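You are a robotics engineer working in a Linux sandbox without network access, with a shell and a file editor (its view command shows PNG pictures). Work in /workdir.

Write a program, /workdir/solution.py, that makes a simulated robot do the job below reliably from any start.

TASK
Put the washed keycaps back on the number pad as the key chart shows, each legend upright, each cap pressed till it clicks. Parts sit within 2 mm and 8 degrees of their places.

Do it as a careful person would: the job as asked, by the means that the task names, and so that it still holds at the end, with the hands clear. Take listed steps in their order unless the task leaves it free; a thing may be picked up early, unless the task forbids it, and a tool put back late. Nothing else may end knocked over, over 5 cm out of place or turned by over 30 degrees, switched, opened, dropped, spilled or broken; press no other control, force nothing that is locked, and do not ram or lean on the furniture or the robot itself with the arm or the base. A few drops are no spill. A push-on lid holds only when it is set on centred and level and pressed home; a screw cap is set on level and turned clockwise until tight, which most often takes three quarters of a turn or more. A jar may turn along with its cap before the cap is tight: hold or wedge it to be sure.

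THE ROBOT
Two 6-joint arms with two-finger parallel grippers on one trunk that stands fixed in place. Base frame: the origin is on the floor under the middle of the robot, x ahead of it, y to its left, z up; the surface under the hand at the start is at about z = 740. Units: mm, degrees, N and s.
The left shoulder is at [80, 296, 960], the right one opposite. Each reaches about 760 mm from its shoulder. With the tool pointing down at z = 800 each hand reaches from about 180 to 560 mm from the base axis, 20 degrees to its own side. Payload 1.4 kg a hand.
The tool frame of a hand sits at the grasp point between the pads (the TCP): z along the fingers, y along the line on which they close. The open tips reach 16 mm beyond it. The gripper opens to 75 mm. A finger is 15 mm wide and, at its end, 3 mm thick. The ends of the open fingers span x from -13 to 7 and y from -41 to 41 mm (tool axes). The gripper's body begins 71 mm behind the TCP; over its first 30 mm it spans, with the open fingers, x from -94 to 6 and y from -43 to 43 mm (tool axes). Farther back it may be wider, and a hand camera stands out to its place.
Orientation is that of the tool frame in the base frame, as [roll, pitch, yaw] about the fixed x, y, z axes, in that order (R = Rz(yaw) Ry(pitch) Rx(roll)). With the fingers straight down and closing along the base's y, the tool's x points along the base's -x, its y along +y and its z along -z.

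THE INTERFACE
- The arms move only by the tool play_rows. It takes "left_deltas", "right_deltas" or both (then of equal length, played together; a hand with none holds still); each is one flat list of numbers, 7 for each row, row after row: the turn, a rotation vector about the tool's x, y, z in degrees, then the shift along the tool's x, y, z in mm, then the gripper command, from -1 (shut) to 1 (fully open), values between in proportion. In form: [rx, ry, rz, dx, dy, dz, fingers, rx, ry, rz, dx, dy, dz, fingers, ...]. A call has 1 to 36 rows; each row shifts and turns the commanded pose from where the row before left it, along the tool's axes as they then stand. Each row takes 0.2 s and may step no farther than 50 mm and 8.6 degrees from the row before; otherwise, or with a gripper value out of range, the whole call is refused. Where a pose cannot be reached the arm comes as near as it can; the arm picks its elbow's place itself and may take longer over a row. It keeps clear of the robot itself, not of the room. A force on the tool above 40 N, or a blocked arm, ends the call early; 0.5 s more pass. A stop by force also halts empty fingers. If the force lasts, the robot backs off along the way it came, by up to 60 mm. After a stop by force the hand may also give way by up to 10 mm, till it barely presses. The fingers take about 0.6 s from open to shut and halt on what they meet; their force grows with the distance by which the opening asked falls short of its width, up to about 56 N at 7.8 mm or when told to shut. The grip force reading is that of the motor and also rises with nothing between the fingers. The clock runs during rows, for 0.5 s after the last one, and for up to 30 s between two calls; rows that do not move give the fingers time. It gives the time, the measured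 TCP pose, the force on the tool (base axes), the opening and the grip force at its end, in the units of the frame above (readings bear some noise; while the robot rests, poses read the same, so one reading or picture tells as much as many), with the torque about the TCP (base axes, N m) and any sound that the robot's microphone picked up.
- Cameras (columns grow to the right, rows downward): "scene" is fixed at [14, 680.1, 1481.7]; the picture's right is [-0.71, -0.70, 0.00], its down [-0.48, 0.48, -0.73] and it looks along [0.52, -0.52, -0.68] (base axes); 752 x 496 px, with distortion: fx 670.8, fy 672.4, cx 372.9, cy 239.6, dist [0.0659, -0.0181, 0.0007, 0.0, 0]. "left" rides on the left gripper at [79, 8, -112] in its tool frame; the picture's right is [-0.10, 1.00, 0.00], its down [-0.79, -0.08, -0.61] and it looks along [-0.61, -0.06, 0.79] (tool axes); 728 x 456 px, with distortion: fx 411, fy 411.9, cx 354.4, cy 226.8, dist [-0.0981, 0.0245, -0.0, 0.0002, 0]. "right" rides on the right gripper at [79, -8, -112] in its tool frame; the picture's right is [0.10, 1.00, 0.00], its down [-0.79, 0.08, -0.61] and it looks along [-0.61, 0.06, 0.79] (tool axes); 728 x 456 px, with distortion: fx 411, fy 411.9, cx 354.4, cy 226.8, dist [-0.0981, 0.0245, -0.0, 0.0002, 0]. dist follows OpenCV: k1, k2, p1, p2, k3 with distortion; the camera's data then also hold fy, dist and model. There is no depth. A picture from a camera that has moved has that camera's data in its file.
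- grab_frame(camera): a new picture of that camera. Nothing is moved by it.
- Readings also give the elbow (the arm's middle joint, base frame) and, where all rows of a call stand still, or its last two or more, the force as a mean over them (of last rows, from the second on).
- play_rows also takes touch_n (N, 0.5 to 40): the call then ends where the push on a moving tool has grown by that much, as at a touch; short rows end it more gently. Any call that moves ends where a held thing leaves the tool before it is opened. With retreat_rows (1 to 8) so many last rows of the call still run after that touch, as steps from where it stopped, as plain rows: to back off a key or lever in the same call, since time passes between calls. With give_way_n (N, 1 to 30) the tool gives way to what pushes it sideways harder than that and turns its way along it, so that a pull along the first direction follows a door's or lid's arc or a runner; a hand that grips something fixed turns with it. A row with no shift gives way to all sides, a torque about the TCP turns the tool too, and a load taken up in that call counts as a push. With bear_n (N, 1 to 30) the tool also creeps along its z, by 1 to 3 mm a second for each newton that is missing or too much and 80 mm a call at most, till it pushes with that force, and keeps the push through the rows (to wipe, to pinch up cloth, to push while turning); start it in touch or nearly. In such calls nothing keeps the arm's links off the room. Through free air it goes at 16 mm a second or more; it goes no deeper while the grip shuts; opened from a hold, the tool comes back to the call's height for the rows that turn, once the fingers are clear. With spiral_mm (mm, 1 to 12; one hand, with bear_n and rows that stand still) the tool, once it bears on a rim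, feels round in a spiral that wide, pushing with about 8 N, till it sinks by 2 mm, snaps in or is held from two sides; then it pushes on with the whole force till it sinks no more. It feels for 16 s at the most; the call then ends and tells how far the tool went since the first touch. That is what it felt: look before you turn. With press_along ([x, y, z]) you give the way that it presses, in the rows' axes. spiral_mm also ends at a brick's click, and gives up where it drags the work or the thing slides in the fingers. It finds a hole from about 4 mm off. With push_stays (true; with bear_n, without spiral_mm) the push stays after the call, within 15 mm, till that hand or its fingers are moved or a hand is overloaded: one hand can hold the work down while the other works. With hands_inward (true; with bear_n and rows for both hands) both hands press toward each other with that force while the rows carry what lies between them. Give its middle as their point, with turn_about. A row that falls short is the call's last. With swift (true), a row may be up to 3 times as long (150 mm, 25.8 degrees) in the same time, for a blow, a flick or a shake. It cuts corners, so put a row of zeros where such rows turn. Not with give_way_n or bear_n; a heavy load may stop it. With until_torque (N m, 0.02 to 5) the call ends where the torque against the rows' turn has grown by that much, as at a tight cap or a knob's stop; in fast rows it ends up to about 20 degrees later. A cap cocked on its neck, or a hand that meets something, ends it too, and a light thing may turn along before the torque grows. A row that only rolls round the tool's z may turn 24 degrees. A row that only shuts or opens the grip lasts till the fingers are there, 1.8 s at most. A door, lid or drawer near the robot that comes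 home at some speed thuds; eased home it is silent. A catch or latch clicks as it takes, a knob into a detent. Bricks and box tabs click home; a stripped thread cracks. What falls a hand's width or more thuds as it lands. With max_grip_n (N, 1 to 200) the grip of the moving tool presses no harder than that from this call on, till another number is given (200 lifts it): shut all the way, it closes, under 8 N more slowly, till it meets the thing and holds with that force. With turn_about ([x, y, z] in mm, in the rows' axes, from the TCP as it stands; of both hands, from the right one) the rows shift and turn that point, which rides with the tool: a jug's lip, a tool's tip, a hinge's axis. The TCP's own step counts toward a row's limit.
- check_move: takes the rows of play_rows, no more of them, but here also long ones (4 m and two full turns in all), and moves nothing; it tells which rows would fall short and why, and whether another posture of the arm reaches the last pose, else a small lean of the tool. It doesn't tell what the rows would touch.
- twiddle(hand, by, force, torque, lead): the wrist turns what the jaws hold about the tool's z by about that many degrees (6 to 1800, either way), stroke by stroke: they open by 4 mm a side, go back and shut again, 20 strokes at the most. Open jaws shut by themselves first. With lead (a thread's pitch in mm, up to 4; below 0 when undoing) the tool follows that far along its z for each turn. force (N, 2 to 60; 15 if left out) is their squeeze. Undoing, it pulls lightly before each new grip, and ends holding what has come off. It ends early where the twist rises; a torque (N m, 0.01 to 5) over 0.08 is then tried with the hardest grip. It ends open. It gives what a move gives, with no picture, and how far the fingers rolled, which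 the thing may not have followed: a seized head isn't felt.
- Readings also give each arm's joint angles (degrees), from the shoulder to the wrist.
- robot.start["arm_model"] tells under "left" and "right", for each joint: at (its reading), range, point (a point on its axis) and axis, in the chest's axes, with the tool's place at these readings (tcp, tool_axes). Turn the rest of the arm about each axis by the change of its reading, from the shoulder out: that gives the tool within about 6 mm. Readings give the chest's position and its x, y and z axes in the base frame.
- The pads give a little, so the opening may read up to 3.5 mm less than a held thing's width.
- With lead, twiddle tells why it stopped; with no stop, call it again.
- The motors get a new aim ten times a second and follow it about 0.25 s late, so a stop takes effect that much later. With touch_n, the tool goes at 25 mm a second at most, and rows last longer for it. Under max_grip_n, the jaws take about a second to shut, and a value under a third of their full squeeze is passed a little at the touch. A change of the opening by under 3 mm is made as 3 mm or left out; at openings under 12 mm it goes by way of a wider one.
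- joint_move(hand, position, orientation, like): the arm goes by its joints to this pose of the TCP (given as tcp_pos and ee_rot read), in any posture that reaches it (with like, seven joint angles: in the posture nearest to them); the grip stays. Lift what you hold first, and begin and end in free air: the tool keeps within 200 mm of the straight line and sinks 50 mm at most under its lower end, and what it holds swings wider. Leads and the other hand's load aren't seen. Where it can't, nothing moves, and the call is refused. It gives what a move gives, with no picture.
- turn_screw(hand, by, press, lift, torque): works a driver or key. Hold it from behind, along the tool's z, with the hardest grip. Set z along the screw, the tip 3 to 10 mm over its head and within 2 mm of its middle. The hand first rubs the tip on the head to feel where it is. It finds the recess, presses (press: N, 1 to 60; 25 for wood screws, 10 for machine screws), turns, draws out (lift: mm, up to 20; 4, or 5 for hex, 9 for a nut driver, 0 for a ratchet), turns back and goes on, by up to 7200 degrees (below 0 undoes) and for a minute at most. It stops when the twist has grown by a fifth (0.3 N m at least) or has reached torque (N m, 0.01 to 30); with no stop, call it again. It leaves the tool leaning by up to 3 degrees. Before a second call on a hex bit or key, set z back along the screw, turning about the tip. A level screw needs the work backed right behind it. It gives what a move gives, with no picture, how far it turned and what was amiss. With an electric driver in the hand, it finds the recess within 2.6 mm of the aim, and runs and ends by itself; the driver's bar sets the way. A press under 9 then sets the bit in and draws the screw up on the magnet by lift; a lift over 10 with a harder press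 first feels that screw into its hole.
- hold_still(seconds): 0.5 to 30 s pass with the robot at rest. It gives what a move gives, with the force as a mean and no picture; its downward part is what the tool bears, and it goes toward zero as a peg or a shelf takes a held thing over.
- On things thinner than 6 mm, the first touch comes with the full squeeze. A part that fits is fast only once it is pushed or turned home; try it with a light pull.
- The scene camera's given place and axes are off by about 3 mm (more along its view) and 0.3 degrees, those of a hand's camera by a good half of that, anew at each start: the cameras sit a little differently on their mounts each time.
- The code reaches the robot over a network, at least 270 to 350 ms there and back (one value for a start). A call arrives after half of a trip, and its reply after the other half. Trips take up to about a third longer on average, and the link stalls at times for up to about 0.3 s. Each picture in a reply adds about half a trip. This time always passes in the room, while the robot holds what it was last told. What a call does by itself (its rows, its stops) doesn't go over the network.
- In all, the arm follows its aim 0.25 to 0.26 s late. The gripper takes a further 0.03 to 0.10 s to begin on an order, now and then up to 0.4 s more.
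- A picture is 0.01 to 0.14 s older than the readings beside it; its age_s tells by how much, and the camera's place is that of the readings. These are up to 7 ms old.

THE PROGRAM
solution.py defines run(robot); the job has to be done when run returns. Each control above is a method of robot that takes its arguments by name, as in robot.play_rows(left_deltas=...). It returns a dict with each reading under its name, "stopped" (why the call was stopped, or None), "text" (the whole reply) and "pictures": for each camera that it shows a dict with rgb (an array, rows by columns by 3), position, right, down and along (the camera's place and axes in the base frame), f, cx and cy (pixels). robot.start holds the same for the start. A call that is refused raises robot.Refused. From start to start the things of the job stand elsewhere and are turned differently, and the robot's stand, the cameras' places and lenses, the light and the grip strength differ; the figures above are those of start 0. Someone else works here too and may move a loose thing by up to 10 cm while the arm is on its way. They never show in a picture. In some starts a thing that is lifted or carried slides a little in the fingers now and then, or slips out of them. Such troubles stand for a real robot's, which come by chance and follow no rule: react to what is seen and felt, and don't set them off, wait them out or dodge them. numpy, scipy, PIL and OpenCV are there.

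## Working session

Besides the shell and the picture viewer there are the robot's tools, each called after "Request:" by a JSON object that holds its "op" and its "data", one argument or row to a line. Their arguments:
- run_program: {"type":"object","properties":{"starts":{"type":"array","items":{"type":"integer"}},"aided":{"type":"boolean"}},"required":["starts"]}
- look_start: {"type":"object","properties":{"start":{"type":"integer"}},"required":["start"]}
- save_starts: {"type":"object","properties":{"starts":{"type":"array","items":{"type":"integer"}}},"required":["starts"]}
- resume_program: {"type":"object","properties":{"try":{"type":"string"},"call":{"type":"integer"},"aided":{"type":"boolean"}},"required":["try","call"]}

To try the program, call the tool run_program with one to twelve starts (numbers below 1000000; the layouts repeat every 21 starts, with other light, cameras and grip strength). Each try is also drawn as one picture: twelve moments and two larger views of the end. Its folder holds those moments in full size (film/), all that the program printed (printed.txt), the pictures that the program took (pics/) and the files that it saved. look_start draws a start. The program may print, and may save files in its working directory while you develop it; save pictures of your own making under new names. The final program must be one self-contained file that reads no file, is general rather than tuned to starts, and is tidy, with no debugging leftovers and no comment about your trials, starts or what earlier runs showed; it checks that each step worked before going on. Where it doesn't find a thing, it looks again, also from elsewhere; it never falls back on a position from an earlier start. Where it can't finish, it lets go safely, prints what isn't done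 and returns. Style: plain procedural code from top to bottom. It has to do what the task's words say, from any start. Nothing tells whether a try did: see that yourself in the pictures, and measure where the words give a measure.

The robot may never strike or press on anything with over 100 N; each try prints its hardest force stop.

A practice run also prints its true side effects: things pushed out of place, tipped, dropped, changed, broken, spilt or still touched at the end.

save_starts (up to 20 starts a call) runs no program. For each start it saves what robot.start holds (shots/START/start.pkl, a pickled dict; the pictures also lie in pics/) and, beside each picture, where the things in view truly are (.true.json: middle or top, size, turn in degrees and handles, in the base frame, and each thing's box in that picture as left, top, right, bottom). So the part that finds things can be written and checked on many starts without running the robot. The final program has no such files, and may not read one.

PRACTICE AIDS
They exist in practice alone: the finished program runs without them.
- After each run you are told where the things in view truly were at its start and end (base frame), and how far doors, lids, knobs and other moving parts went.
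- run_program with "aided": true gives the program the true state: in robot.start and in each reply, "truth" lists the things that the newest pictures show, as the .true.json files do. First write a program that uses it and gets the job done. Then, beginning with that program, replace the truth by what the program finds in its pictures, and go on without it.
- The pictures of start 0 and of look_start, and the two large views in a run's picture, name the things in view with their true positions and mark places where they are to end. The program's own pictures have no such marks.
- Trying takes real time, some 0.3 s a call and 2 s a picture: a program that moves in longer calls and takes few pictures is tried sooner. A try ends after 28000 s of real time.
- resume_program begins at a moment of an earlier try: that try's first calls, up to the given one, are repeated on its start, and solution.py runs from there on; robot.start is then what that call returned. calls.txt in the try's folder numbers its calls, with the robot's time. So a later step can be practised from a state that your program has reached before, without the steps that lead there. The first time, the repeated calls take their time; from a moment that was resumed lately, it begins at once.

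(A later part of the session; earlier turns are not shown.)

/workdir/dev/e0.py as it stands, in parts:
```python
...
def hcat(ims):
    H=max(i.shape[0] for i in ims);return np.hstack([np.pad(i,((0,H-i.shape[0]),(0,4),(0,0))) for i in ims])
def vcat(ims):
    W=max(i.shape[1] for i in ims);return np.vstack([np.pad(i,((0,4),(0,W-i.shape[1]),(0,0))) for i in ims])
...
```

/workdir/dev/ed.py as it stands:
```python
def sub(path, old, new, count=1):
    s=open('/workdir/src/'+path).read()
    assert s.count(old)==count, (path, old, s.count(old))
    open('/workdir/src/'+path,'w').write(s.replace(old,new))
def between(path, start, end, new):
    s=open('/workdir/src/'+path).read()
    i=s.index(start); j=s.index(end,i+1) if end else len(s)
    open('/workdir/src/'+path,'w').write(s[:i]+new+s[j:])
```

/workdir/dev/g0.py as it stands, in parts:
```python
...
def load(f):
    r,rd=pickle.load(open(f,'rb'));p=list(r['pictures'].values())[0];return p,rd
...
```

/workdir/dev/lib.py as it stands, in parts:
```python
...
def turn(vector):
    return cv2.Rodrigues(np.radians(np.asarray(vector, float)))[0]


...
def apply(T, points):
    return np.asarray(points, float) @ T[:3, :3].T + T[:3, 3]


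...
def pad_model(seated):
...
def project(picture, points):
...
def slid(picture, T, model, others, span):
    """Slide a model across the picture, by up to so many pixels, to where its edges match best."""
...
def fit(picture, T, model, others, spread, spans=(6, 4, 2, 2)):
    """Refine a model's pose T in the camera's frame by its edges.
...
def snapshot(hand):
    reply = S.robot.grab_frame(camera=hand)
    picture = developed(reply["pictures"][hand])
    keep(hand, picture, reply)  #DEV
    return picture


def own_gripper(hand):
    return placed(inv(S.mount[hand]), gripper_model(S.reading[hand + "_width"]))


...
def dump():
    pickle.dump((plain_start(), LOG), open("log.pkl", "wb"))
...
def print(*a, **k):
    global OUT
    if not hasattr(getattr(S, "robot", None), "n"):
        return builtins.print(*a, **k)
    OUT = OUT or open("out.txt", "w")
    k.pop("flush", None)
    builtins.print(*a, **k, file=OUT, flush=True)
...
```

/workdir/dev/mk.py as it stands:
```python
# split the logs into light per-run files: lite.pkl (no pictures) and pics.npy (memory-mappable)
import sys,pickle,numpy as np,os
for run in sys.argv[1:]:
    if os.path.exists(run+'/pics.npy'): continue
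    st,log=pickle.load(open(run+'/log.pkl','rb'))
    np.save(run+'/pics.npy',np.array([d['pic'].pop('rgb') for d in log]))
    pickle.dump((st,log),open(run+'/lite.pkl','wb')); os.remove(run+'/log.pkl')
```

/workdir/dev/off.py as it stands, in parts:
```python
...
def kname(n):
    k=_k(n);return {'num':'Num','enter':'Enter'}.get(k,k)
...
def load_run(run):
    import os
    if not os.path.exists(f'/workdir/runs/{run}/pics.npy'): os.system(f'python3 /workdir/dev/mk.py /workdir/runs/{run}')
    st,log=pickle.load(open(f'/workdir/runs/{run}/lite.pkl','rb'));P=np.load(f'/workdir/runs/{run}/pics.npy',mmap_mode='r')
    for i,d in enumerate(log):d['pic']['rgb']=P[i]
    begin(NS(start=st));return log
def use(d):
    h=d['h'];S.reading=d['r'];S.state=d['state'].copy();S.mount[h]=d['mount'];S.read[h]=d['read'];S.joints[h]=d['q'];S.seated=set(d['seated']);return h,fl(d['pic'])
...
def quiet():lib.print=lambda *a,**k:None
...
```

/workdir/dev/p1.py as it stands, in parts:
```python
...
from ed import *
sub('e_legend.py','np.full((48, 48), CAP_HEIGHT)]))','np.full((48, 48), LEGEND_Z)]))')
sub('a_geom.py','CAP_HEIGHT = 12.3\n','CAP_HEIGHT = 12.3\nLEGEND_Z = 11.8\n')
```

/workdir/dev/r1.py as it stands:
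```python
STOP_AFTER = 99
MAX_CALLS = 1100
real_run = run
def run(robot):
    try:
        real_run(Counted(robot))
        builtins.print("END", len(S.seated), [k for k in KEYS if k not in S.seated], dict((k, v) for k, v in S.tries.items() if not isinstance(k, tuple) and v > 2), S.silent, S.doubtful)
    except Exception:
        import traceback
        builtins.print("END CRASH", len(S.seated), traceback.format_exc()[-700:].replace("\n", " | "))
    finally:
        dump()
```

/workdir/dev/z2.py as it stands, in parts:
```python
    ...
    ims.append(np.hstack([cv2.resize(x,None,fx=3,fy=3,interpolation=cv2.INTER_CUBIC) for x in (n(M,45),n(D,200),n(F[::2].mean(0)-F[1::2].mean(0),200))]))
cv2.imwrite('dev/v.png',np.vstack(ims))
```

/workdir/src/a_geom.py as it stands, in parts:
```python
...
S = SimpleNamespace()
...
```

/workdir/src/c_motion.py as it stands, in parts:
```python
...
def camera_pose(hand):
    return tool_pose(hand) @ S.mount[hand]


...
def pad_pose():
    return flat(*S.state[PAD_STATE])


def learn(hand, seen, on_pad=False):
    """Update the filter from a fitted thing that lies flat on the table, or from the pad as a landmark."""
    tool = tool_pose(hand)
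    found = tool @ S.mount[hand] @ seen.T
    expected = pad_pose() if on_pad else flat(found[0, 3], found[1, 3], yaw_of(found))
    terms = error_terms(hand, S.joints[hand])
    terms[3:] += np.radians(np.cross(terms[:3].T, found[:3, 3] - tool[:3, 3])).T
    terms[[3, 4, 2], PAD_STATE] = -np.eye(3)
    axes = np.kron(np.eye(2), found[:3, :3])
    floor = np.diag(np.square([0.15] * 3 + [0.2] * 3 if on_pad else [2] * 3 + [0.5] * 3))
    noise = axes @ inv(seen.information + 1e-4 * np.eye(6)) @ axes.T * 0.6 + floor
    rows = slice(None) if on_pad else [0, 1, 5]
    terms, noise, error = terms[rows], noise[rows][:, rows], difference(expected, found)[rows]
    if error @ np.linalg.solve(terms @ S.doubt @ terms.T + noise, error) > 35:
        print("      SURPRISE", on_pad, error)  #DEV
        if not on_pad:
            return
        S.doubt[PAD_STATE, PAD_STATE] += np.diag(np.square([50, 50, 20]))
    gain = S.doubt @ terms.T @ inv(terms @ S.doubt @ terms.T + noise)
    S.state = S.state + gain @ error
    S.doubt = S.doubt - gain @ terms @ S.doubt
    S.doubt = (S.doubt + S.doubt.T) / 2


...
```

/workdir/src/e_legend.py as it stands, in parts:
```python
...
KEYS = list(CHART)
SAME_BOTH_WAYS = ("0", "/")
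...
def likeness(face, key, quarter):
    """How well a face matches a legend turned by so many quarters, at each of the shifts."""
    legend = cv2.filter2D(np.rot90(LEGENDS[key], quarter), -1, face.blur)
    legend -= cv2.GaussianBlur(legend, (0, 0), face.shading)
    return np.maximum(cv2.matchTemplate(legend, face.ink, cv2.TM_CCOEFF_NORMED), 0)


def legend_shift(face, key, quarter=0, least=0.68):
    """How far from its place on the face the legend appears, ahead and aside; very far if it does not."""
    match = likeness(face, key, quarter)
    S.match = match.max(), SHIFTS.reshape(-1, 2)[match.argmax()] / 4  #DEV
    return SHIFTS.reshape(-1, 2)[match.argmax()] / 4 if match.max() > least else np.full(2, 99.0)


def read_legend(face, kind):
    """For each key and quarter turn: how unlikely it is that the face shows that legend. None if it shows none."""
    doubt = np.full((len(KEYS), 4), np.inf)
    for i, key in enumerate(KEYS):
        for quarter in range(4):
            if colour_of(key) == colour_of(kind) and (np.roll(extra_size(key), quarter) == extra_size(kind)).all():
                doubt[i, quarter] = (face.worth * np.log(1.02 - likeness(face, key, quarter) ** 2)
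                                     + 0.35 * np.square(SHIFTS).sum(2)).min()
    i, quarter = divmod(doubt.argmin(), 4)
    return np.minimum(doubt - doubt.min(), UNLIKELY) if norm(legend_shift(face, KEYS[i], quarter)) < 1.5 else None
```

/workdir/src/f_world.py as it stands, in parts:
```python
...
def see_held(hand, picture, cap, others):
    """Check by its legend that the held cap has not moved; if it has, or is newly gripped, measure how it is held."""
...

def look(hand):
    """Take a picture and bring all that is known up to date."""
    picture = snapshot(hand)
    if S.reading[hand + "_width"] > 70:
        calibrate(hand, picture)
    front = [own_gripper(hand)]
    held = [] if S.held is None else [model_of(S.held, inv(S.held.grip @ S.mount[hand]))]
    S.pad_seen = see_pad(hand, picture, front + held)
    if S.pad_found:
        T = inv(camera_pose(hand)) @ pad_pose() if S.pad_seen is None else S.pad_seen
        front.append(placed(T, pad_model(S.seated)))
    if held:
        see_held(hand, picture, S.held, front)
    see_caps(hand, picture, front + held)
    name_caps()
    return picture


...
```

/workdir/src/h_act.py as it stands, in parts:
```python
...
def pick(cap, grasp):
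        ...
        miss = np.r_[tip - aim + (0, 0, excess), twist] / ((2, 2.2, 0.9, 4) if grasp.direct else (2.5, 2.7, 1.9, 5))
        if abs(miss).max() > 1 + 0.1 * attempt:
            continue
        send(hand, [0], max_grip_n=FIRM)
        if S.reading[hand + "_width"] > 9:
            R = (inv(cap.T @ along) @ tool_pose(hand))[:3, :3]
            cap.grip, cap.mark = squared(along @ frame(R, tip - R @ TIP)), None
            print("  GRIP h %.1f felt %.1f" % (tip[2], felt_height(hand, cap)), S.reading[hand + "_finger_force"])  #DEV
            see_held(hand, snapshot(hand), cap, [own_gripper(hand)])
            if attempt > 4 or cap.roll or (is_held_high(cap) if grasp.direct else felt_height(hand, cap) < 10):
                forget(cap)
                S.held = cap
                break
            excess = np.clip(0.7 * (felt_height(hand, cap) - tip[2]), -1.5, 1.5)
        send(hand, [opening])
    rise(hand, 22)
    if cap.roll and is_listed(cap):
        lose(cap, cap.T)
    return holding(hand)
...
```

```bash
cd /workdir; grep -n -B4 -A2 "stopped" runs/050_start36/out.txt runs/050_start23/out.txt | cut -c1-330; echo; awk '/#598 /,/#640 /' runs/050_start36/out.txt | grep -vE "reach|miss|went|checkpoint" | cut -c1-200 | head -70
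```

```text
runs/050_start36/out.txt-1573-      held (0.96193707, array([-0.25,  0.25])) w 32.9
runs/050_start36/out.txt-1574-  off seat [-0.51 -0.38 -0.16 -0.74  0.11 -1.23] F [-2.5, -0.8, 4.8] [([485.0, 118.0, 769.0], -90.0, 2, [762.0, 775.0])]
runs/050_start36/out.txt-1575-   #752 t 1721 r  5 rows p [469.6, 130.8, 788.9] aim-q [-0.2   6.91  3.5   6.27 -2.24 -0.14] F [-3.4, -3.6, 16.2] w 32.9 20.8 
runs/050_start36/out.txt-1576-  pushed 14 False
runs/050_start36/out.txt:1577:   #753 t 1724 r  5 rows p [471.6, 131.7, 794.0] aim-q [0. 0. 0. 0. 0. 0.] F [-3.9, -5.4, 3.2] w 32.9 21.1 ['heard: snap', 'stops so far: 1', 'stopped in row 5 (right hand): the arm was blocked; the commanded pose is now the measured one']
runs/050_start36/out.txt-1578-  pushed 20 True
runs/050_start36/out.txt-1579-   #754 t 1725 r  3 rows p [471.8, 131.7, 794.5] aim-q [ 0.01  0.18 -0.29  0.28  0.    0.09] F [-4.5, -6.1, 1.2] w 32.9 21.4 ['stops so far: 1']
--
runs/050_start23/out.txt-964-   #465 t 1054 l  9 rows p [548.5, 262.8, 763.6] aim-q [-0.15  0.2  -0.26  0.29  0.01  0.09] F [-3.9, 0.0, 0.0] w 36.0 0.2 
runs/050_start23/out.txt-965-      miss [ 0.15 -0.03  0.23 -0.11 -0.01 -0.09]
runs/050_start23/out.txt-966-      reach [ 0.28  0.2   0.1  -0.76  0.38  0.6 ]
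runs/050_start23/out.txt-967-  at cap [-1.13  0.26 -0.99] twist -0.0 lift 0.1
runs/050_start23/out.txt:968:   #467 t 1058 l  1 rows p [550.2, 262.8, 769.2] aim-q [0. 0. 0. 0. 0. 0.] F [-0.4, -0.6, 0.4] w 0.0 22.0 ['stopped in row 1 (left hand): the held thing left the tool; the commanded pose is now the measured one']
runs/050_start23/out.txt-969-   #468 t 1059 l  1 rows p [549.5, 262.9, 769.5] aim-q [ 0.   -0.01  0.09 -0.29 -0.01 -0.06] F [-0.5, -0.7, 0.1] w 35.2 0.0 
runs/050_start23/out.txt-970-      reach [ 0.22  0.23 -0.17 -0.56 -0.42 -4.48]

   #598 t 1371 l  1 rows p [503.1, 92.7, 782.5] aim-q [ 0.04  0.04  0.25  0.1  -0.11 -0.09] F [2.1, -0.4, -0.2] w 16.8 0.0 
   #599 t 1374 l  8 rows p [501.2, 93.7, 809.1] aim-q [-0.03 -0.31 -0.04 -0.14 -0.09 -0.02] F [0.9, 0.3, -0.9] w 16.8 0.0 
   #600 t 1380 l 25 rows p [506.4, 108.4, 824.6] aim-q [-0.08  0.4  -1.22  0.45  0.06 -0.16] F [-8.2, 3.6, -1.1] w 74.9 0.1 
      pad 0.75 637 shown 1.0 [-0.07 -0.01  0.13  0.81 -0.97  0.69]
  SEATED 3 True clicked True (0.9561065, array([0.  , 0.25])) [([505.0, 90.0, 770.0], -90.0, 0, [764.0, 776.0])]
CAP 2 time 1380 [([337.0, 154.0, 746.0], -27.0, 0, [740.0, 752.0])]
  hover 2 left 0 28 cost 1.7 [332.95 155.89] yaw 62 0 None
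   #603 t 1389 l 32 rows p [336.3, 162.2, 797.0] aim-q [-0.04 -0.27 -0.02  0.09  0.11 -0.08] F [-0.2, -0.3, -0.1] w 33.1 0.1 
      pad 0.77 287 shown 0.4 [-0.22  0.18 -0.31 -1.95 -0.69 -0.33]
   #605 t 1393 l  8 rows p [340.1, 157.9, 765.4] aim-q [-0.02 -0.31  0.15  0.32  0.23  0.04] F [1.0, -2.4, -1.4] w 33.1 0.1 
   #606 t 1396 l  9 rows p [341.2, 158.0, 768.5] aim-q [-0.03  0.21 -0.02  0.3   0.01 -0.12] F [0.3, 0.0, 0.2] w 36.2 0.0 
   #607 t 1400 l  9 rows p [340.3, 158.8, 766.6] aim-q [ 0.03 -0.05  0.1   0.27  0.08  0.18] F [1.4, -1.2, 0.8] w 33.1 0.1 
      pad 0.71 236 shown 0.4 [ -0.38   1.21  -0.61 -11.94  -4.55   2.37]
      SURPRISE True [ 0.38 -1.21  0.61 11.94  4.55 -2.37]
  at cap [ 0.92 -0.75 -0.94] twist -0.4 lift -1.6
   #609 t 1403 l  9 rows p [338.5, 158.6, 766.6] aim-q [-0.02 -0.18  0.01  0.17  0.03 -0.22] F [1.1, -0.1, -1.5] w 33.1 0.0 
   #610 t 1407 l  9 rows p [337.4, 158.5, 766.5] aim-q [-0.13 -0.27  0.   -0.02  0.08 -0.05] F [0.6, -0.3, -0.4] w 36.0 1.1 
   #611 t 1410 l  9 rows p [340.0, 157.9, 767.8] aim-q [ 0.07 -0.08  0.03  0.23  0.09 -0.25] F [0.4, 0.0, -0.4] w 33.1 0.1 
  at cap [ 0.96 -1.3  -0.47] twist 1.2 lift -0.2
   #613 t 1412 l  1 rows p [339.7, 158.1, 767.8] aim-q [ 0.07 -0.07  0.    0.19  0.09 -0.2 ] F [0.1, 0.1, 0.0] w 13.9 21.5 
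  GRIP h 8.5 felt 9.3 21.5
      moved? [0.75 0.  ] 0.8935244 None tip [0.96 0.   8.53] felt 9.3
      REFIT 0.92 49 turn [ 0.7   1.02 -0.01] tip [-0.39 -0.    8.89] excess 1.0 [0. 0.] 0.90330297
   #615 t 1416 l  8 rows p [337.5, 159.0, 786.9] aim-q [-0.11 -0.4  -0.11 -0.   -0.03 -0.02] F [0.9, 0.2, -1.3] w 14.4 8.4 
   #616 t 1420 l 20 rows p [491.5, 109.8, 807.6] aim-q [ 0.02 -0.13 -0.41 -0.    0.3   0.05] F [-0.8, 1.4, -0.2] w 14.4 7.9 
      pad 0.45 375 shown 0.8 [ 0.77  0.23  1.22  1.16  2.95 -0.12]
      search 0.13 49 [  1.95  -0.26  12.09 652.77 182.76 747.16]
      held (0.91642666, array([0., 0.])) w 14.4
  set down 2 left [360. 150.] yaw -20 None
   #618 t 1426 l 14 rows p [358.4, 159.8, 778.4] aim-q [ 0.01 -0.11 -0.41  0.42  0.17  0.19] F [-1.6, 0.9, -0.2] w 14.4 8.4 
      search 0.19 45 [  2.72  14.16  -3.85 627.94 195.   733.15]
      held (0.90255034, array([0., 0.])) w 14.4
   #620 t 1430 l 11 rows p [361.3, 158.1, 758.6] aim-q [-0.03  2.21  0.06 -1.43 -0.01 -0.03] F [-4.6, 1.5, 12.6] w 14.4 8.5 
   #621 t 1432 l  3 rows p [361.5, 157.9, 758.7] aim-q [-0.01  0.02 -0.04  0.13  0.03  0.08] F [-0.8, 0.5, 2.1] w 14.4 8.8 
   #622 t 1433 l  1 rows p [361.5, 157.7, 758.7] aim-q [-0.04  0.01 -0.02  0.11  0.02  0.05] F [0.0, -0.3, 0.0] w 36.5 0.1 
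   #623 t 1436 l  8 rows p [362.9, 157.1, 787.6] aim-q [ 0.04 -0.12 -0.06  0.68  0.05  0.01] F [-0.5, 0.4, -0.1] w 36.5 0.1 
   #624 t 1442 l 25 rows p [507.1, 105.7, 866.3] aim-q [-0.03 -0.45  0.03 -0.21  0.11  0.03] F [-8.4, 4.3, -2.5] w 74.9 0.0 
      search 0.30 143 [  6.97   2.84  13.68 713.91 204.13 735.33]
EXPLORE left [347.24 259.63 867.83] worth 523 caps 5
   #626 t 1447 l 17 rows p [350.4, 262.8, 869.8] aim-q [ 0.04 -0.67  0.44 -0.27 -0.11 -0.23] F [4.6, -1.0, -0.6] w 74.9 0.1 
      search 0.10 38 [  0.69   6.94 -27.96 423.44  -7.2  740.45]
EXPLORE left [553.76 230.61 871.25] worth 374 caps 5
   #628 t 1452 l 13 rows p [550.6, 230.6, 861.2] aim-q [-0.08 -0.22 -0.53  0.11 -0.15  0.03] F [-4.6, 0.9, -1.7] w 74.9 0.0 
      search 0.74 326 [  0.3   -0.52  -0.38 525.98  98.65 738.97]
CAP 2 time 1452 [([362.0, 151.0, 746.0], -112.0, 0, [740.0, 752.0])]
  hover 2 left 0 24 cost 0.5 [360. 150.] yaw -20 0 None
   #630 t 1458 l 16 rows p [362.1, 158.3, 790.2] aim-q [-0.07 -0.34  0.14  0.06 -0.16 -0.13] F [1.4, -1.1, -0.9] w 36.0 0.0 
      pad 0.79 185 shown 0.8 [-0.11 -0.29 -0.27 -0.41 -2.31  0.75]
   #632 t 1461 l  8 rows p [362.9, 155.8, 759.1] aim-q [-0.07 -0.41  0.09  0.09  0.16  0.08] F [-0.9, -0.5, 0.2] w 36.0 0.2 
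   #633 t 1464 l  9 rows p [363.1, 156.6, 760.2] aim-q [-0.07 -0.36  0.05 -0.05 -0.12 -0.14] F [-1.3, 0.2, 0.4] w 36.0 0.2 
   #634 t 1466 l  9 rows p [364.9, 155.9, 761.5] aim-q [-0.01 -0.21 -0.01  0.32  0.    0.17] F [0.7, -1.1, 0.3] w 36.0 0.1 
      pad 0.84 173 shown 0.4 [-0.09 -0.09 -0.31 -0.22 -0.86 -0.48]
  at cap [1.92 0.32 0.58] twist -0.0 lift 0.4
   #636 t 1470 l  1 rows p [364.8, 155.8, 761.5] aim-q [ 0.01 -0.2  -0.03  0.33  0.11  0.19] F [0.1, 0.3, 0.6] w 13.9 22.0 
  GRIP h 9.6 felt 9.2 22.0
      moved? [0.25 0.  ] 0.9333572 None tip [1.92 0.   9.58] felt 9.2
      REFIT 0.93 55 turn [0.05 0.32 0.  ] tip [2.1  0.   9.33] excess -0.3 [0. 0.] 0.92549753
   #638 t 1473 l  8 rows p [366.9, 155.6, 782.6] aim-q [ 0.15 -0.13 -0.02  0.68  0.03 -0.02] F [0.3, -0.8, -0.8] w 14.2 8.6 
   #639 t 1477 l 16 rows p [506.0, 112.1, 807.6] aim-q [ 0.02 -0.16 -0.62  0.31 -0.02 -0.07] F [-2.6, 1.3, 0.3] w 14.2 8.4 
      pad 0.84 665 shown 0.8 [ 0.01  0.18 -0.32 -0.56 -0.98 -0.22]
      held (0.93334144, array([0., 0.])) w 14.2
   #641 t 1480 l  9 rows p [508.3, 110.9, 801.0] aim-q [ 0.06 -0.17 -0.06  0.18  0.07  0.1 ] F [-0.9, 0.8, 0.4] w 14.2 7.8 
      pad 0.83 703 shown 0.8 [-0.01 -0.03  0.1   0.18  0.59 -0.11]
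      held (0.9481926, array([0., 0.])) w 14.2
  off seat [-0.08  0.04 -0.18 -0.34 -0.19 14.47] F [-0.9, 0.8, 0.4] [([505.0, 108.0, 785.0], -92.0, 0, [778.0, 791.0])]
   #643 t 1484 l 11 rows p [508.3, 110.9, 784.4] aim-q [-0.02  2.02  0.01 -1.12 -0.05 -0.01] F [-6.9, 3.8, 6.1] w 13.9 21.3 
      pad 0.76 693 shown 0.7 [ 0.04  0.   -0.02 -0.39  0.2  -0.64]
      held (0.9404313, array([0., 0.])) w 13.9
  off seat [ 0.19  0.64 -0.14 -0.31 -0.18 -1.86] F [-6.9, 3.8, 6.1] [([505.0, 108.0, 768.0], -92.0, 1, [762.0, 775.0])]
   #645 t 1487 l  5 rows p [506.1, 111.7, 782.2] aim-q [ 0.04  6.02  2.82  2.13 -1.21  0.37] F [-1.3, 0.3, 17.7] w 13.9 21.6 ['heard: snap']
```

```bash
cd /workdir; awk '/#345 /,/#392 /' runs/050_start34/out.txt | grep -vE "reach|miss|went|checkpoint" | cut -c1-170 | head -70
```

```text
   #345 t 829 l  1 rows p [541.4, 77.2, 787.3] aim-q [ 0.    0.37  0.11  0.11 -0.16  0.01] F [-0.4, 1.5, 1.0] w 17.0 0.1 
   #346 t 832 l  8 rows p [541.2, 77.7, 815.1] aim-q [ 0.02 -0.23 -0.08  0.31 -0.06  0.02] F [4.3, -1.9, -1.0] w 17.0 0.0 
   #347 t 836 l 14 rows p [505.5, 60.1, 826.6] aim-q [-0.01  1.34 -2.84  1.41 -0.32  0.02] F [0.9, -0.7, -0.4] w 74.9 0.1 
      pad 0.86 946 shown 1.0 [-0.18  0.13 -0.27 -0.49 -0.45 -0.3 ]
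  SEATED 7 True clicked True (0.9554068, array([0.  , 0.25])) [([543.0, 78.0, 770.0], -92.0, 0, [764.0, 776.0])]
CAP 6 time 836 [([593.0, 221.0, 746.0], -159.0, 0, [740.0, 752.0])]
  hover 6 left 270 28 cost 1.1 [592.79 219.44] yaw 21 0 None
   #350 t 844 l 14 rows p [593.7, 221.6, 794.1] aim-q [ 0.05 -0.47 -0.22  0.18 -0.38 -0.1 ] F [-2.8, -0.3, -1.9] w 35.8 0.1 
      pad 0.76 276 shown 0.6 [-0.28  0.02 -0.16 -1.51 -2.13 -2.12]
   #352 t 847 l  8 rows p [594.7, 222.4, 765.0] aim-q [ 0.09 -0.01 -0.18 -0.09 -0.14  0.17] F [2.8, 0.1, 0.4] w 35.8 0.0 
   #353 t 850 l  9 rows p [595.4, 222.0, 764.0] aim-q [ 0.05 -0.28  0.    0.08 -0.12 -0.25] F [-2.5, 0.3, -0.1] w 35.8 0.1 
   #354 t 852 l  9 rows p [598.1, 221.6, 767.4] aim-q [ 0.01  0.11 -0.37  0.73 -0.12  0.17] F [0.9, 0.0, 0.5] w 35.8 0.1 
   #355 t 854 l  4 rows p [596.5, 221.9, 767.1] aim-q [ 0.04 -0.07  0.12  0.16  0.06 -0.04] F [-5.2, 0.0, -0.6] w 35.8 0.0 
      pad 0.63 188 shown 0.5 [ -5.66  -1.13   3.17  -3.98 -16.12  -4.76]
      SURPRISE True [ 5.66  1.13 -3.17  3.98 16.12  4.76]
      SURPRISE False [-0.43  0.78 -7.88]
      SURPRISE False [-0.27 -0.66 -6.65]
  at cap [-0.63  0.88  1.37] twist -2.6 lift 4.0
   #357 t 858 l  9 rows p [595.3, 220.9, 760.3] aim-q [-0.02 -0.34  0.26 -0.18  0.05 -0.  ] F [-7.1, 0.4, -1.5] w 35.8 0.0 
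   #358 t 860 l  9 rows p [597.2, 221.2, 764.2] aim-q [-0.03  0.04 -0.15  0.28 -0.1  -0.02] F [7.6, -0.5, 0.2] w 35.8 0.0 
   #359 t 863 l  9 rows p [594.3, 221.2, 762.5] aim-q [-0.02 -0.16  0.06 -0.39  0.01 -0.04] F [-0.1, -0.7, -0.1] w 35.8 0.0 
   #360 t 865 l  4 rows p [596.0, 221.0, 763.1] aim-q [ 0.    0.02  0.05 -0.28  0.04  0.18] F [-0.8, -0.3, 0.4] w 35.8 0.0 
      pad 0.62 203 shown 0.5 [ -4.44  -0.76   1.14  -1.9  -11.    -1.57]
      SURPRISE True [ 4.44  0.76 -1.14  1.9  11.    1.57]
      SURPRISE False [-1.12 -1.1  -9.61]
      SURPRISE False [ -0.14   1.8  -10.24]
  at cap [-2.75  0.43 -1.01] twist -1.1 lift 4.0
   #362 t 868 l  9 rows p [595.7, 219.6, 758.5] aim-q [ 0.03  0.11 -0.22 -0.11 -0.11 -0.15] F [-7.5, 0.6, -0.2] w 35.8 0.1 
   #363 t 871 l  9 rows p [598.1, 220.1, 763.8] aim-q [ 0.07  0.14 -0.15  0.39  0.02 -0.04] F [0.4, 0.5, 0.1] w 35.8 0.1 
   #364 t 874 l  9 rows p [595.6, 220.4, 763.1] aim-q [ 0.02 -0.01  0.26 -0.47 -0.17 -0.02] F [2.8, -0.6, -0.6] w 35.8 0.0 
      pad 0.63 213 shown 0.7 [-3.31 -0.47  0.58 -1.45 -8.33 -2.11]
      SURPRISE True [ 3.31  0.47 -0.58  1.45  8.33  2.11]
      SURPRISE False [ -1.21  -1.11 -10.82]
   #366 t 877 l  8 rows p [596.1, 220.3, 783.9] aim-q [-0.01 -0.02 -0.29  0.59 -0.02 -0.04] F [6.1, 0.1, -0.3] w 35.8 0.1 
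  closer look for None 101 [597.93 207.26]
   #367 t 882 l 18 rows p [545.5, 217.6, 813.3] aim-q [ 0.04 -0.45  0.32 -0.29 -0.05  0.08] F [4.3, -0.9, -0.1] w 74.9 0.1 
      pad 0.76 427 shown 0.4 [ 0.22  0.2  -2.44  5.31 13.78  0.03]
      SURPRISE True [ -0.22  -0.2    2.44  -5.31 -13.78  -0.03]
CAP 6 time 882 [([593.0, 221.0, 746.0], -159.0, 0, [740.0, 752.0])]
  hover 6 left 270 32 cost 1.6 [593.18 221.12] yaw 20 0 None
   #369 t 887 l 18 rows p [594.4, 223.1, 795.1] aim-q [ 0.03  0.05 -0.26  0.12 -0.46 -0.11] F [-10.1, -0.3, -1.0] w 34.9 0.0 
      pad 0.73 270 shown 0.8 [-0.15  0.29  0.1  -1.3  -0.13 -0.47]
   #371 t 891 l  8 rows p [596.2, 222.4, 764.3] aim-q [-0.1  -0.1   0.24  0.06 -0.1   0.05] F [4.6, -0.6, 1.0] w 34.9 0.0 
      pad 0.49 116 shown 0.6 [-0.18  1.79  0.25 -1.79 -4.67 -1.12]
  at cap [ 0.4   1.21 -2.16] twist 1.0 lift 1.0
   #373 t 894 l  9 rows p [594.3, 222.2, 765.6] aim-q [-0.05 -0.18  0.15 -0.24 -0.07  0.29] F [-5.9, 0.3, 0.2] w 34.9 0.1 
   #374 t 896 l  4 rows p [594.5, 222.4, 765.7] aim-q [ 0.05  0.09 -0.2  -0.07 -0.08  0.04] F [-7.1, -0.1, -1.0] w 34.9 0.0 
   #375 t 897 l  4 rows p [595.9, 222.3, 766.1] aim-q [-0.   -0.09  0.22 -0.1  -0.17  0.04] F [0.2, -0.1, -0.2] w 34.9 0.1 
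      pad 0.53 164 shown 0.5 [-3.19  0.11  0.77 -2.1  -7.94 -2.08]
  at cap [ 0.34  1.03 -0.61] twist 0.5 lift 0.7
   #377 t 900 l  1 rows p [595.8, 222.2, 766.1] aim-q [-0.01 -0.05  0.16 -0.06 -0.18  0.03] F [6.4, -0.5, -0.2] w 14.7 22.6 
  GRIP h 8.4 felt 7.2 22.6
      moved? [ 0.25 -1.75] 0.88063675 None tip [ 0.   -0.34  8.39] felt 7.2
      REFIT 0.94 51 turn [-0.61  0.28  0.01] tip [ 0.   -0.58  7.25] excess -0.1 [0.25 0.  ] 0.83137804
   #379 t 902 l  1 rows p [595.7, 222.2, 766.0] aim-q [-0.01 -0.03  0.09 -0.02 -0.18  0.03] F [5.3, 0.3, -0.6] w 34.6 0.1 
   #380 t 905 l  9 rows p [594.1, 222.5, 764.7] aim-q [ 0.01 -0.45  0.11 -0.07 -0.03  0.01] F [-8.5, -0.5, 0.3] w 34.6 0.0 
   #381 t 908 l  9 rows p [596.8, 221.7, 770.3] aim-q [-0.07  0.31 -0.56  0.73 -0.06 -0.06] F [-9.7, 0.1, 0.1] w 34.6 0.0 
   #382 t 910 l  9 rows p [593.0, 222.5, 763.0] aim-q [ 0.01 -0.56  0.18 -0.09 -0.04 -0.  ] F [-2.8, 0.4, -1.4] w 34.6 0.0 
   #383 t 913 l  9 rows p [596.5, 222.5, 765.9] aim-q [ 0.03 -0.7   0.48  0.16 -0.02  0.09] F [4.2, -0.2, -0.9] w 34.6 0.0 
   #384 t 916 l  9 rows p [595.8, 222.4, 770.1] aim-q [-0.01 -0.14  0.03  0.08 -0.1  -0.02] F [-2.4, 0.3, 0.4] w 34.6 0.1 
   #385 t 918 l  9 rows p [595.2, 222.2, 768.1] aim-q [-0.03 -0.22  0.08  0.06 -0.12 -0.04] F [-2.2, -0.6, 0.2] w 34.6 0.1 
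   #386 t 920 l  4 rows p [593.9, 222.7, 767.6] aim-q [ 0.04  0.1  -0.28  0.09  0.19  0.08] F [-6.6, -0.1, -0.1] w 34.6 0.2 
      pad 0.39 120 shown 0.5 [-1.93  0.04  0.65 -1.1  -0.31 -0.87]
  at cap [-1.28 -1.25  1.38] twist -0.3 lift 0.4
   #388 t 923 l  1 rows p [594.2, 222.8, 767.9] aim-q [ 0.04  0.16 -0.33  0.19  0.15  0.03] F [-2.7, 0.1, 1.0] w 13.4 24.5 
  GRIP h 10.4 felt 10.4 24.5
      moved? [ 0.  -0.5] 0.8924123 None tip [ 0.    1.28 10.38] felt 10.4
      REFIT 1.00 55 turn [ 0.14 -1.26 -0.  ] tip [ 0.    1.45 10.24] excess 0.4 [ 0.   -0.25] 0.85688204
   #390 t 925 l  1 rows p [594.2, 222.7, 767.9] aim-q [ 0.03  0.16 -0.33  0.19  0.15  0.02] F [-2.3, 0.4, -0.1] w 35.5 0.1 
   #391 t 927 l  9 rows p [595.7, 222.4, 765.8] aim-q [ 0.02 -0.38  0.22  0.01 -0.06 -0.19] F [-6.3, 0.9, -0.8] w 35.5 0.0 
```

```bash
cd /workdir; python - <<'E'
import sys; sys.path.insert(0,'dev')
from ed import *
sub('c_motion.py' if 'def learn' in open('src/c_motion.py').read() else 'a_geom.py', "        if not on_pad:\n            return\n", "        if not on_pad or seen.count < 300:\n            return\n")
E
bash dev/build.sh dev/r1.py
cat > dev/z7.py <<'E'
import sys,glob,os,re; sys.path.insert(0,'dev')
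from off import *
quiet()
def episodes(run):
    log=load_run(run);n=0;eps=[];before=None;first=False
    for l in open(f'runs/{run}/out.txt'):
        m=re.match(r'   #(\d+)',l)
        if m:n=int(m.group(1))
        if 'SEATED' in l and 'NOT' not in l: before=n
        if 'DROPPED' in l and 'None' not in l: key=l.split()[1];first=True
        if 'stray area' in l: eps.append((n,before,key,first));first=False
    return log,eps
def padfit(d):
    h,p=use(d);front=[own_gripper(h)];S.pad_found=True;S.mislaid=1
    model,T=pad_model(S.seated),inv(camera_pose(h))@pad_pose()
    seen=fit(p,slid(p,T,model,front,30),model,front,(3,3,3,8,8,8));return h,p,seen
out=[]
for run in [os.path.basename(r) for r in sorted(glob.glob('runs/049_*'))]:
    log,eps=episodes(run)
    at=lambda n:[d for d in log if d['call']==n+1][0]
    for n,b,key,first in eps:
        d=at(n);t=[t for t in d['truth'] if 'keycap' in t['name'] and kname(t['name'])==key]
        if not t or t[0]['centre'][2]<755: continue
        if out and out[-1]['run']==run and out[-1]['t']['centre']==t[0]['centre']: continue
        if b is None: db=[x for x in log if x['h']=='left' and abs(x['read'][2,3]-d['read'][2,3])<8 and norm(x['read'][:2,3]-d['read'][:2,3])<25][0]
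        else: db=at(b)
        h,p,seen=padfit(d);pad=pad_pose();seated=set(S.seated);hb,pb,sb=padfit(db)
        out.append(dict(run=run,n=n,key=key,t=t[0],p=p,T=seen.T,pb=pb,Tb=sb.T,pad=pad,seated=seated,grip=own_gripper(h),share=seen.share,h=h))
        print(run,n,key,t[0]['centre'],t[0]['yaw'],t[0]['tilt'],'%.2f %.2f'%(seen.share,sb.share))
for o in out:
    for q in ('p','pb'):o[q].pop('marks',None)
pickle.dump(out,open('dev/z7.pkl','wb'));print(out[0]['t'])
E
python dev/z7.py
```

```text
049_start1 58 - [486.0, 105.0, 764.0] 8.0 158 0.87 0.90
049_start1 260 Num [542.0, 101.0, 773.0] -43.0 67 0.86 0.89
049_start1 343 + [496.0, 102.0, 768.0] -93.0 52 0.84 0.89
049_start1 353 + [497.0, 103.0, 767.0] -92.0 26 0.83 0.89
049_start1 363 + [498.0, 103.0, 767.0] -94.0 28 0.82 0.89
049_start1 370 + [498.0, 104.0, 767.0] -90.0 19 0.83 0.89
049_start1 379 + [494.0, 105.0, 765.0] -84.0 16 0.83 0.89
049_start1 387 + [495.0, 106.0, 765.0] -84.0 12 0.83 0.89
049_start1 396 + [495.0, 107.0, 766.0] -86.0 10 0.82 0.89
049_start1 405 + [494.0, 105.0, 765.0] -90.0 17 0.82 0.89
049_start10 45 - [506.0, 17.0, 765.0] -107.0 148 0.80 0.84
049_start10 56 - [509.0, 16.0, 762.0] -106.0 180 0.79 0.84
049_start10 72 - [510.0, 16.0, 762.0] -107.0 180 0.86 0.86
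049_start16 48 - [470.0, 57.0, 762.0] 41.0 0 0.82 0.84
049_start16 109 - [471.0, 56.0, 762.0] 46.0 0 0.84 0.84
049_start16 148 - [470.0, 56.0, 762.0] 46.0 0 0.82 0.84
049_start16 436 / [553.0, 61.0, 768.0] 92.0 61 0.80 0.85
049_start19 195 / [550.0, 70.0, 768.0] 0.0 128 0.81 0.85
049_start19 205 / [572.0, 91.0, 762.0] 155.0 180 0.84 0.85
049_start19 297 9 [508.0, 27.0, 769.0] -105.0 75 0.80 0.83
049_start19 308 9 [506.0, 25.0, 766.0] -80.0 105 0.80 0.83
049_start19 351 9 [508.0, 11.0, 764.0] -2.0 102 0.79 0.83
049_start19 360 9 [509.0, 16.0, 764.0] 5.0 102 0.81 0.83
049_start19 370 9 [508.0, 24.0, 764.0] 3.0 102 0.81 0.83
049_start19 389 9 [507.0, 24.0, 764.0] 1.0 102 0.79 0.83
049_start19 420 9 [505.0, 8.0, 764.0] 71.0 102 0.80 0.83
049_start3 55 - [558.0, 90.0, 767.0] -164.0 66 0.86 0.86
049_start3 77 - [561.0, 90.0, 767.0] -168.0 57 0.87 0.86
049_start3 97 - [563.0, 93.0, 764.0] 172.0 102 0.88 0.86
049_start3 251 9 [530.0, 48.0, 768.0] -7.0 126 0.84 0.85
049_start3 265 9 [532.0, 48.0, 767.0] 13.0 121 0.82 0.85
049_start3 272 9 [531.0, 48.0, 767.0] 16.0 123 0.83 0.85
049_start3 288 9 [532.0, 48.0, 767.0] 11.0 122 0.84 0.85
049_start3 298 9 [532.0, 48.0, 768.0] 15.0 173 0.82 0.85
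049_start3 401 8 [540.0, 67.0, 768.0] -3.0 61 0.83 0.86
049_start3 422 8 [544.0, 67.0, 768.0] -4.0 60 0.82 0.86
049_start7 52 - [532.0, 168.0, 769.0] -82.0 48 0.86 0.88
049_start7 65 - [529.0, 168.0, 769.0] -106.0 65 0.85 0.85
049_start7 75 - [529.0, 168.0, 771.0] -115.0 72 0.87 0.88
049_start7 84 - [530.0, 169.0, 769.0] 70.0 102 0.86 0.88
049_start7 181 * [530.0, 167.0, 767.0] -55.0 128 0.86 0.89
049_start7 254 / [546.0, 167.0, 769.0] 91.0 53 0.85 0.89
049_start7 356 Num [534.0, 177.0, 768.0] -93.0 62 0.86 0.90
049_start7 423 + [501.0, 148.0, 769.0] -101.0 62 0.82 0.88
049_start7 432 + [503.0, 150.0, 769.0] 83.0 100 0.83 0.88
{'name': 'minus keycap', 'centre': [486.0, 105.0, 764.0], 'size': [18.0, 18.0, 12.0], 'yaw': 8.0, 'tilt': 158, 'foot_top_z': [755.0, 774.0]}
```

```bash
cd /workdir; cat > dev/z8.py <<'E'
import sys; sys.path.insert(0,'dev')
from off import *
O=pickle.load(open('dev/z7.pkl','rb'))
sel=[0,1,2,10,11,13,16,17,18,19,23,26,29,34,36,40,41,42]
ims=[]
for i in sel:
    o=O[i];c=apply(inv(o['pad']),o['t']['centre']);u=project(o['p'],apply(o['T'],c)).round().astype(int)
    x0,y0=np.clip(u-55,0,(728-110,456-110))
    crop=lambda p:cv2.resize((255*np.clip(p['rgb'][y0:y0+110,x0:x0+110,::-1]/200,0,1)**0.7).astype('u1'),None,fx=2.4,fy=2.4,interpolation=cv2.INTER_CUBIC)
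    a=crop(o['p']);cv2.putText(a,'%d %s t%d'%(i,o['key'],o['t']['tilt']),(3,14),0,.5,(0,255,0));ims.append(a)
cv2.imwrite('dev/v.png',vcat([hcat(ims[i:i+6]) for i in range(0,18,6)]))
o=O[26];cv2.imwrite('dev/v2.png',(255*np.clip(o['p']['rgb'][:,:,::-1]/200,0,1)**0.7).astype('u1'))
E
python dev/z8.py
```

```text
(no output)
```

View /workdir/dev/v.png

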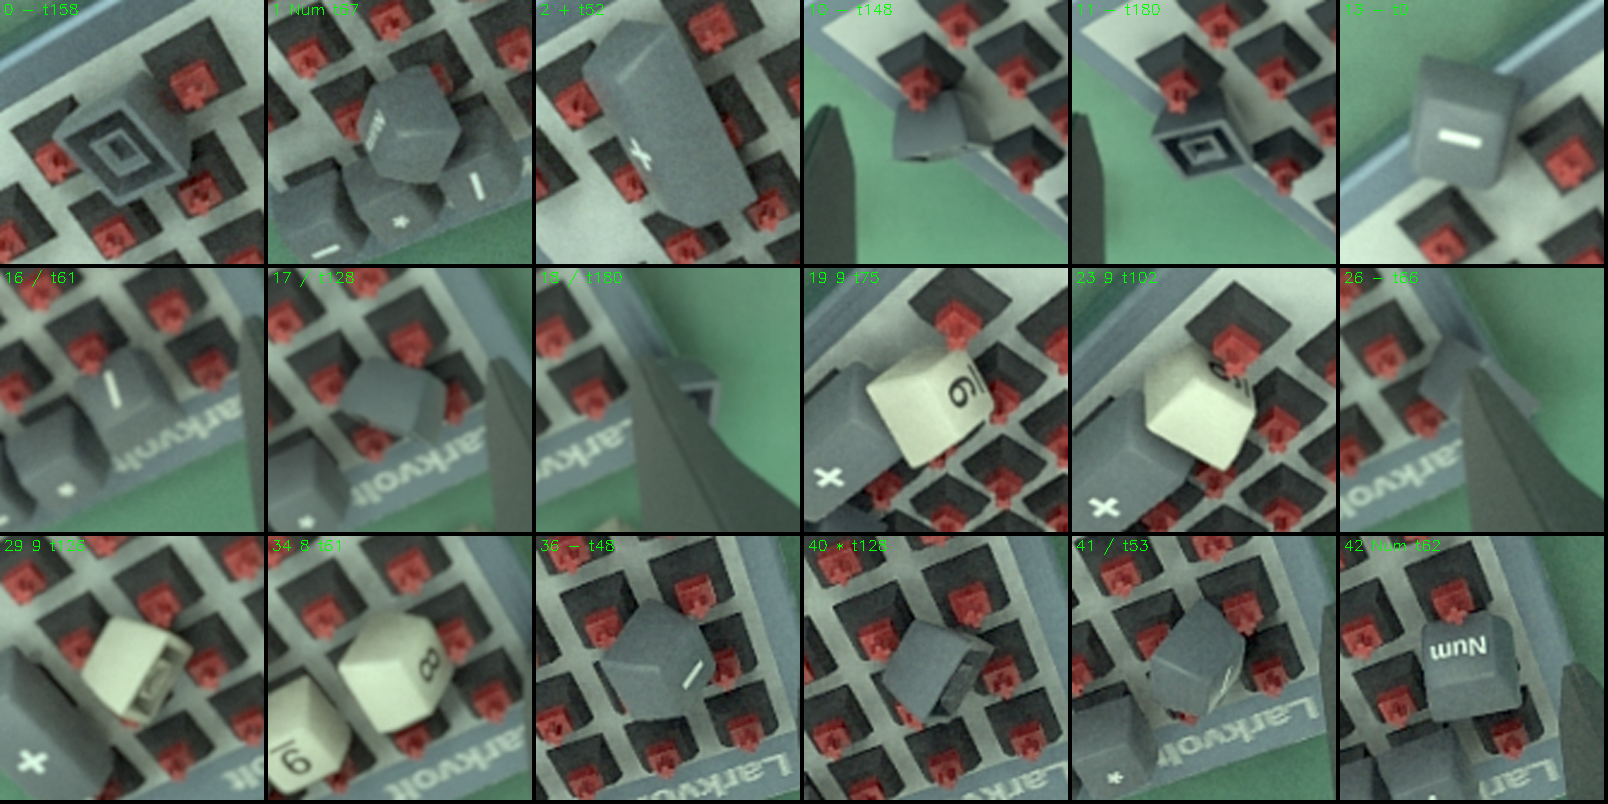

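View /workdir/dev/v2.png

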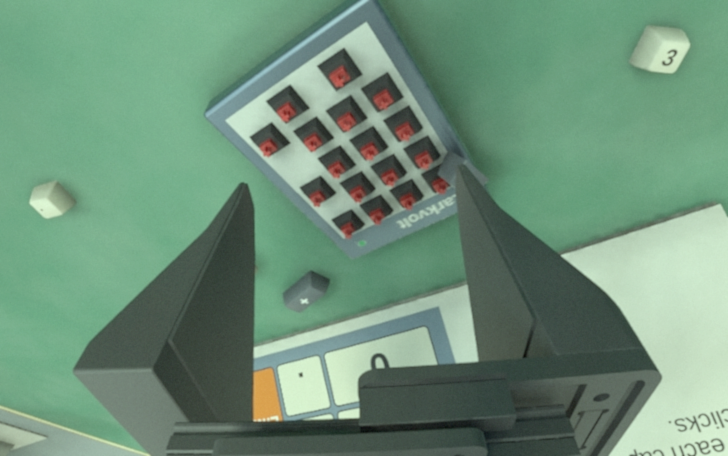

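```bash
cd /workdir; cp -r src dev/src_050; python - <<'E'
import sys; sys.path.insert(0,'dev')
from ed import *
between('e_legend.py','def legend_shift','def read_legend','''def legend_shift(face, key, quarter=0, least=0.68):
    """How far from its place on the face the legend appears, ahead and aside; very far if it does not."""
    match = cv2.resize(likeness(face, key, quarter), None, fx=15, fy=15, interpolation=cv2.INTER_LANCZOS4)
    place = (np.array(divmod(match.argmax(), len(match))) - len(match) // 2) / 60
    S.match = match.max(), place  #DEV
    return place if match.max() > least else np.full(2, 99.0)


''')
sub('f_world.py','def look(hand):','''def note_way_up(cap):
    """Two legends differ from their half turn only by lying a hair to the left, which shows between the fingers."""
    if cap.key in SAME_BOTH_WAYS and cap.mark is not None:
        doubt, closing = cap.doubt[KEYS.index(cap.key)], cap.grip[:2, 1]
        left = turn((0, 0, 90 * doubt.argmin()))[:2, 1]
        doubt[doubt.argmin() - 2] += 300 * np.clip(left @ closing * (cap.mark @ closing), -0.15, 0.15)
        print("  WAY UP", cap.key, cap.mark, closing, doubt)  #DEV


def look(hand):''')
sub('h_act.py','''            see_held(hand, snapshot(hand), cap, [own_gripper(hand)])
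''','''            see_held(hand, snapshot(hand), cap, [own_gripper(hand)])
            note_way_up(cap)
''')
E
grep -n "cap.mark\|\.mark\b" src/*.py | cut -c1-190
```

```text
src/f_world.py:176:    if cap.roll or cap.mark is not None and norm(mark(T) - cap.mark) < 0.6:
src/f_world.py:179:    print("      moved?", mark(T), S.match[0], cap.mark, "tip", apply(cap.grip, TIP), "felt %.1f" % felt_height(hand, cap))  #DEV
src/f_world.py:180:    spread = (2.5, 2.5, 2.5, 1.2, 1.2, 1.2) if cap.mark is None else (6, 6, 6, 2, 2, 2)
src/f_world.py:188:        cap.grip, cap.mark = grip, mark(cap.seen)
src/f_world.py:195:    if cap.key in SAME_BOTH_WAYS and cap.mark is not None:
src/f_world.py:198:        doubt[doubt.argmin() - 2] += 300 * np.clip(left @ closing * (cap.mark @ closing), -0.15, 0.15)
src/f_world.py:199:        print("  WAY UP", cap.key, cap.mark, closing, doubt)  #DEV
src/h_act.py:151:            cap.grip, cap.mark = squared(along @ frame(R, tip - R @ TIP)), None
src/h_act.py:235:            cap.T, cap.mark = cap.T @ flat(0, 0, turned, 0), turn((0, 0, -turned))[:2, :2] @ cap.mark
src/h_act.py:363:    S.held.grip, S.held.mark = grip_pose(pinch.tilt, -5, 14), None
```

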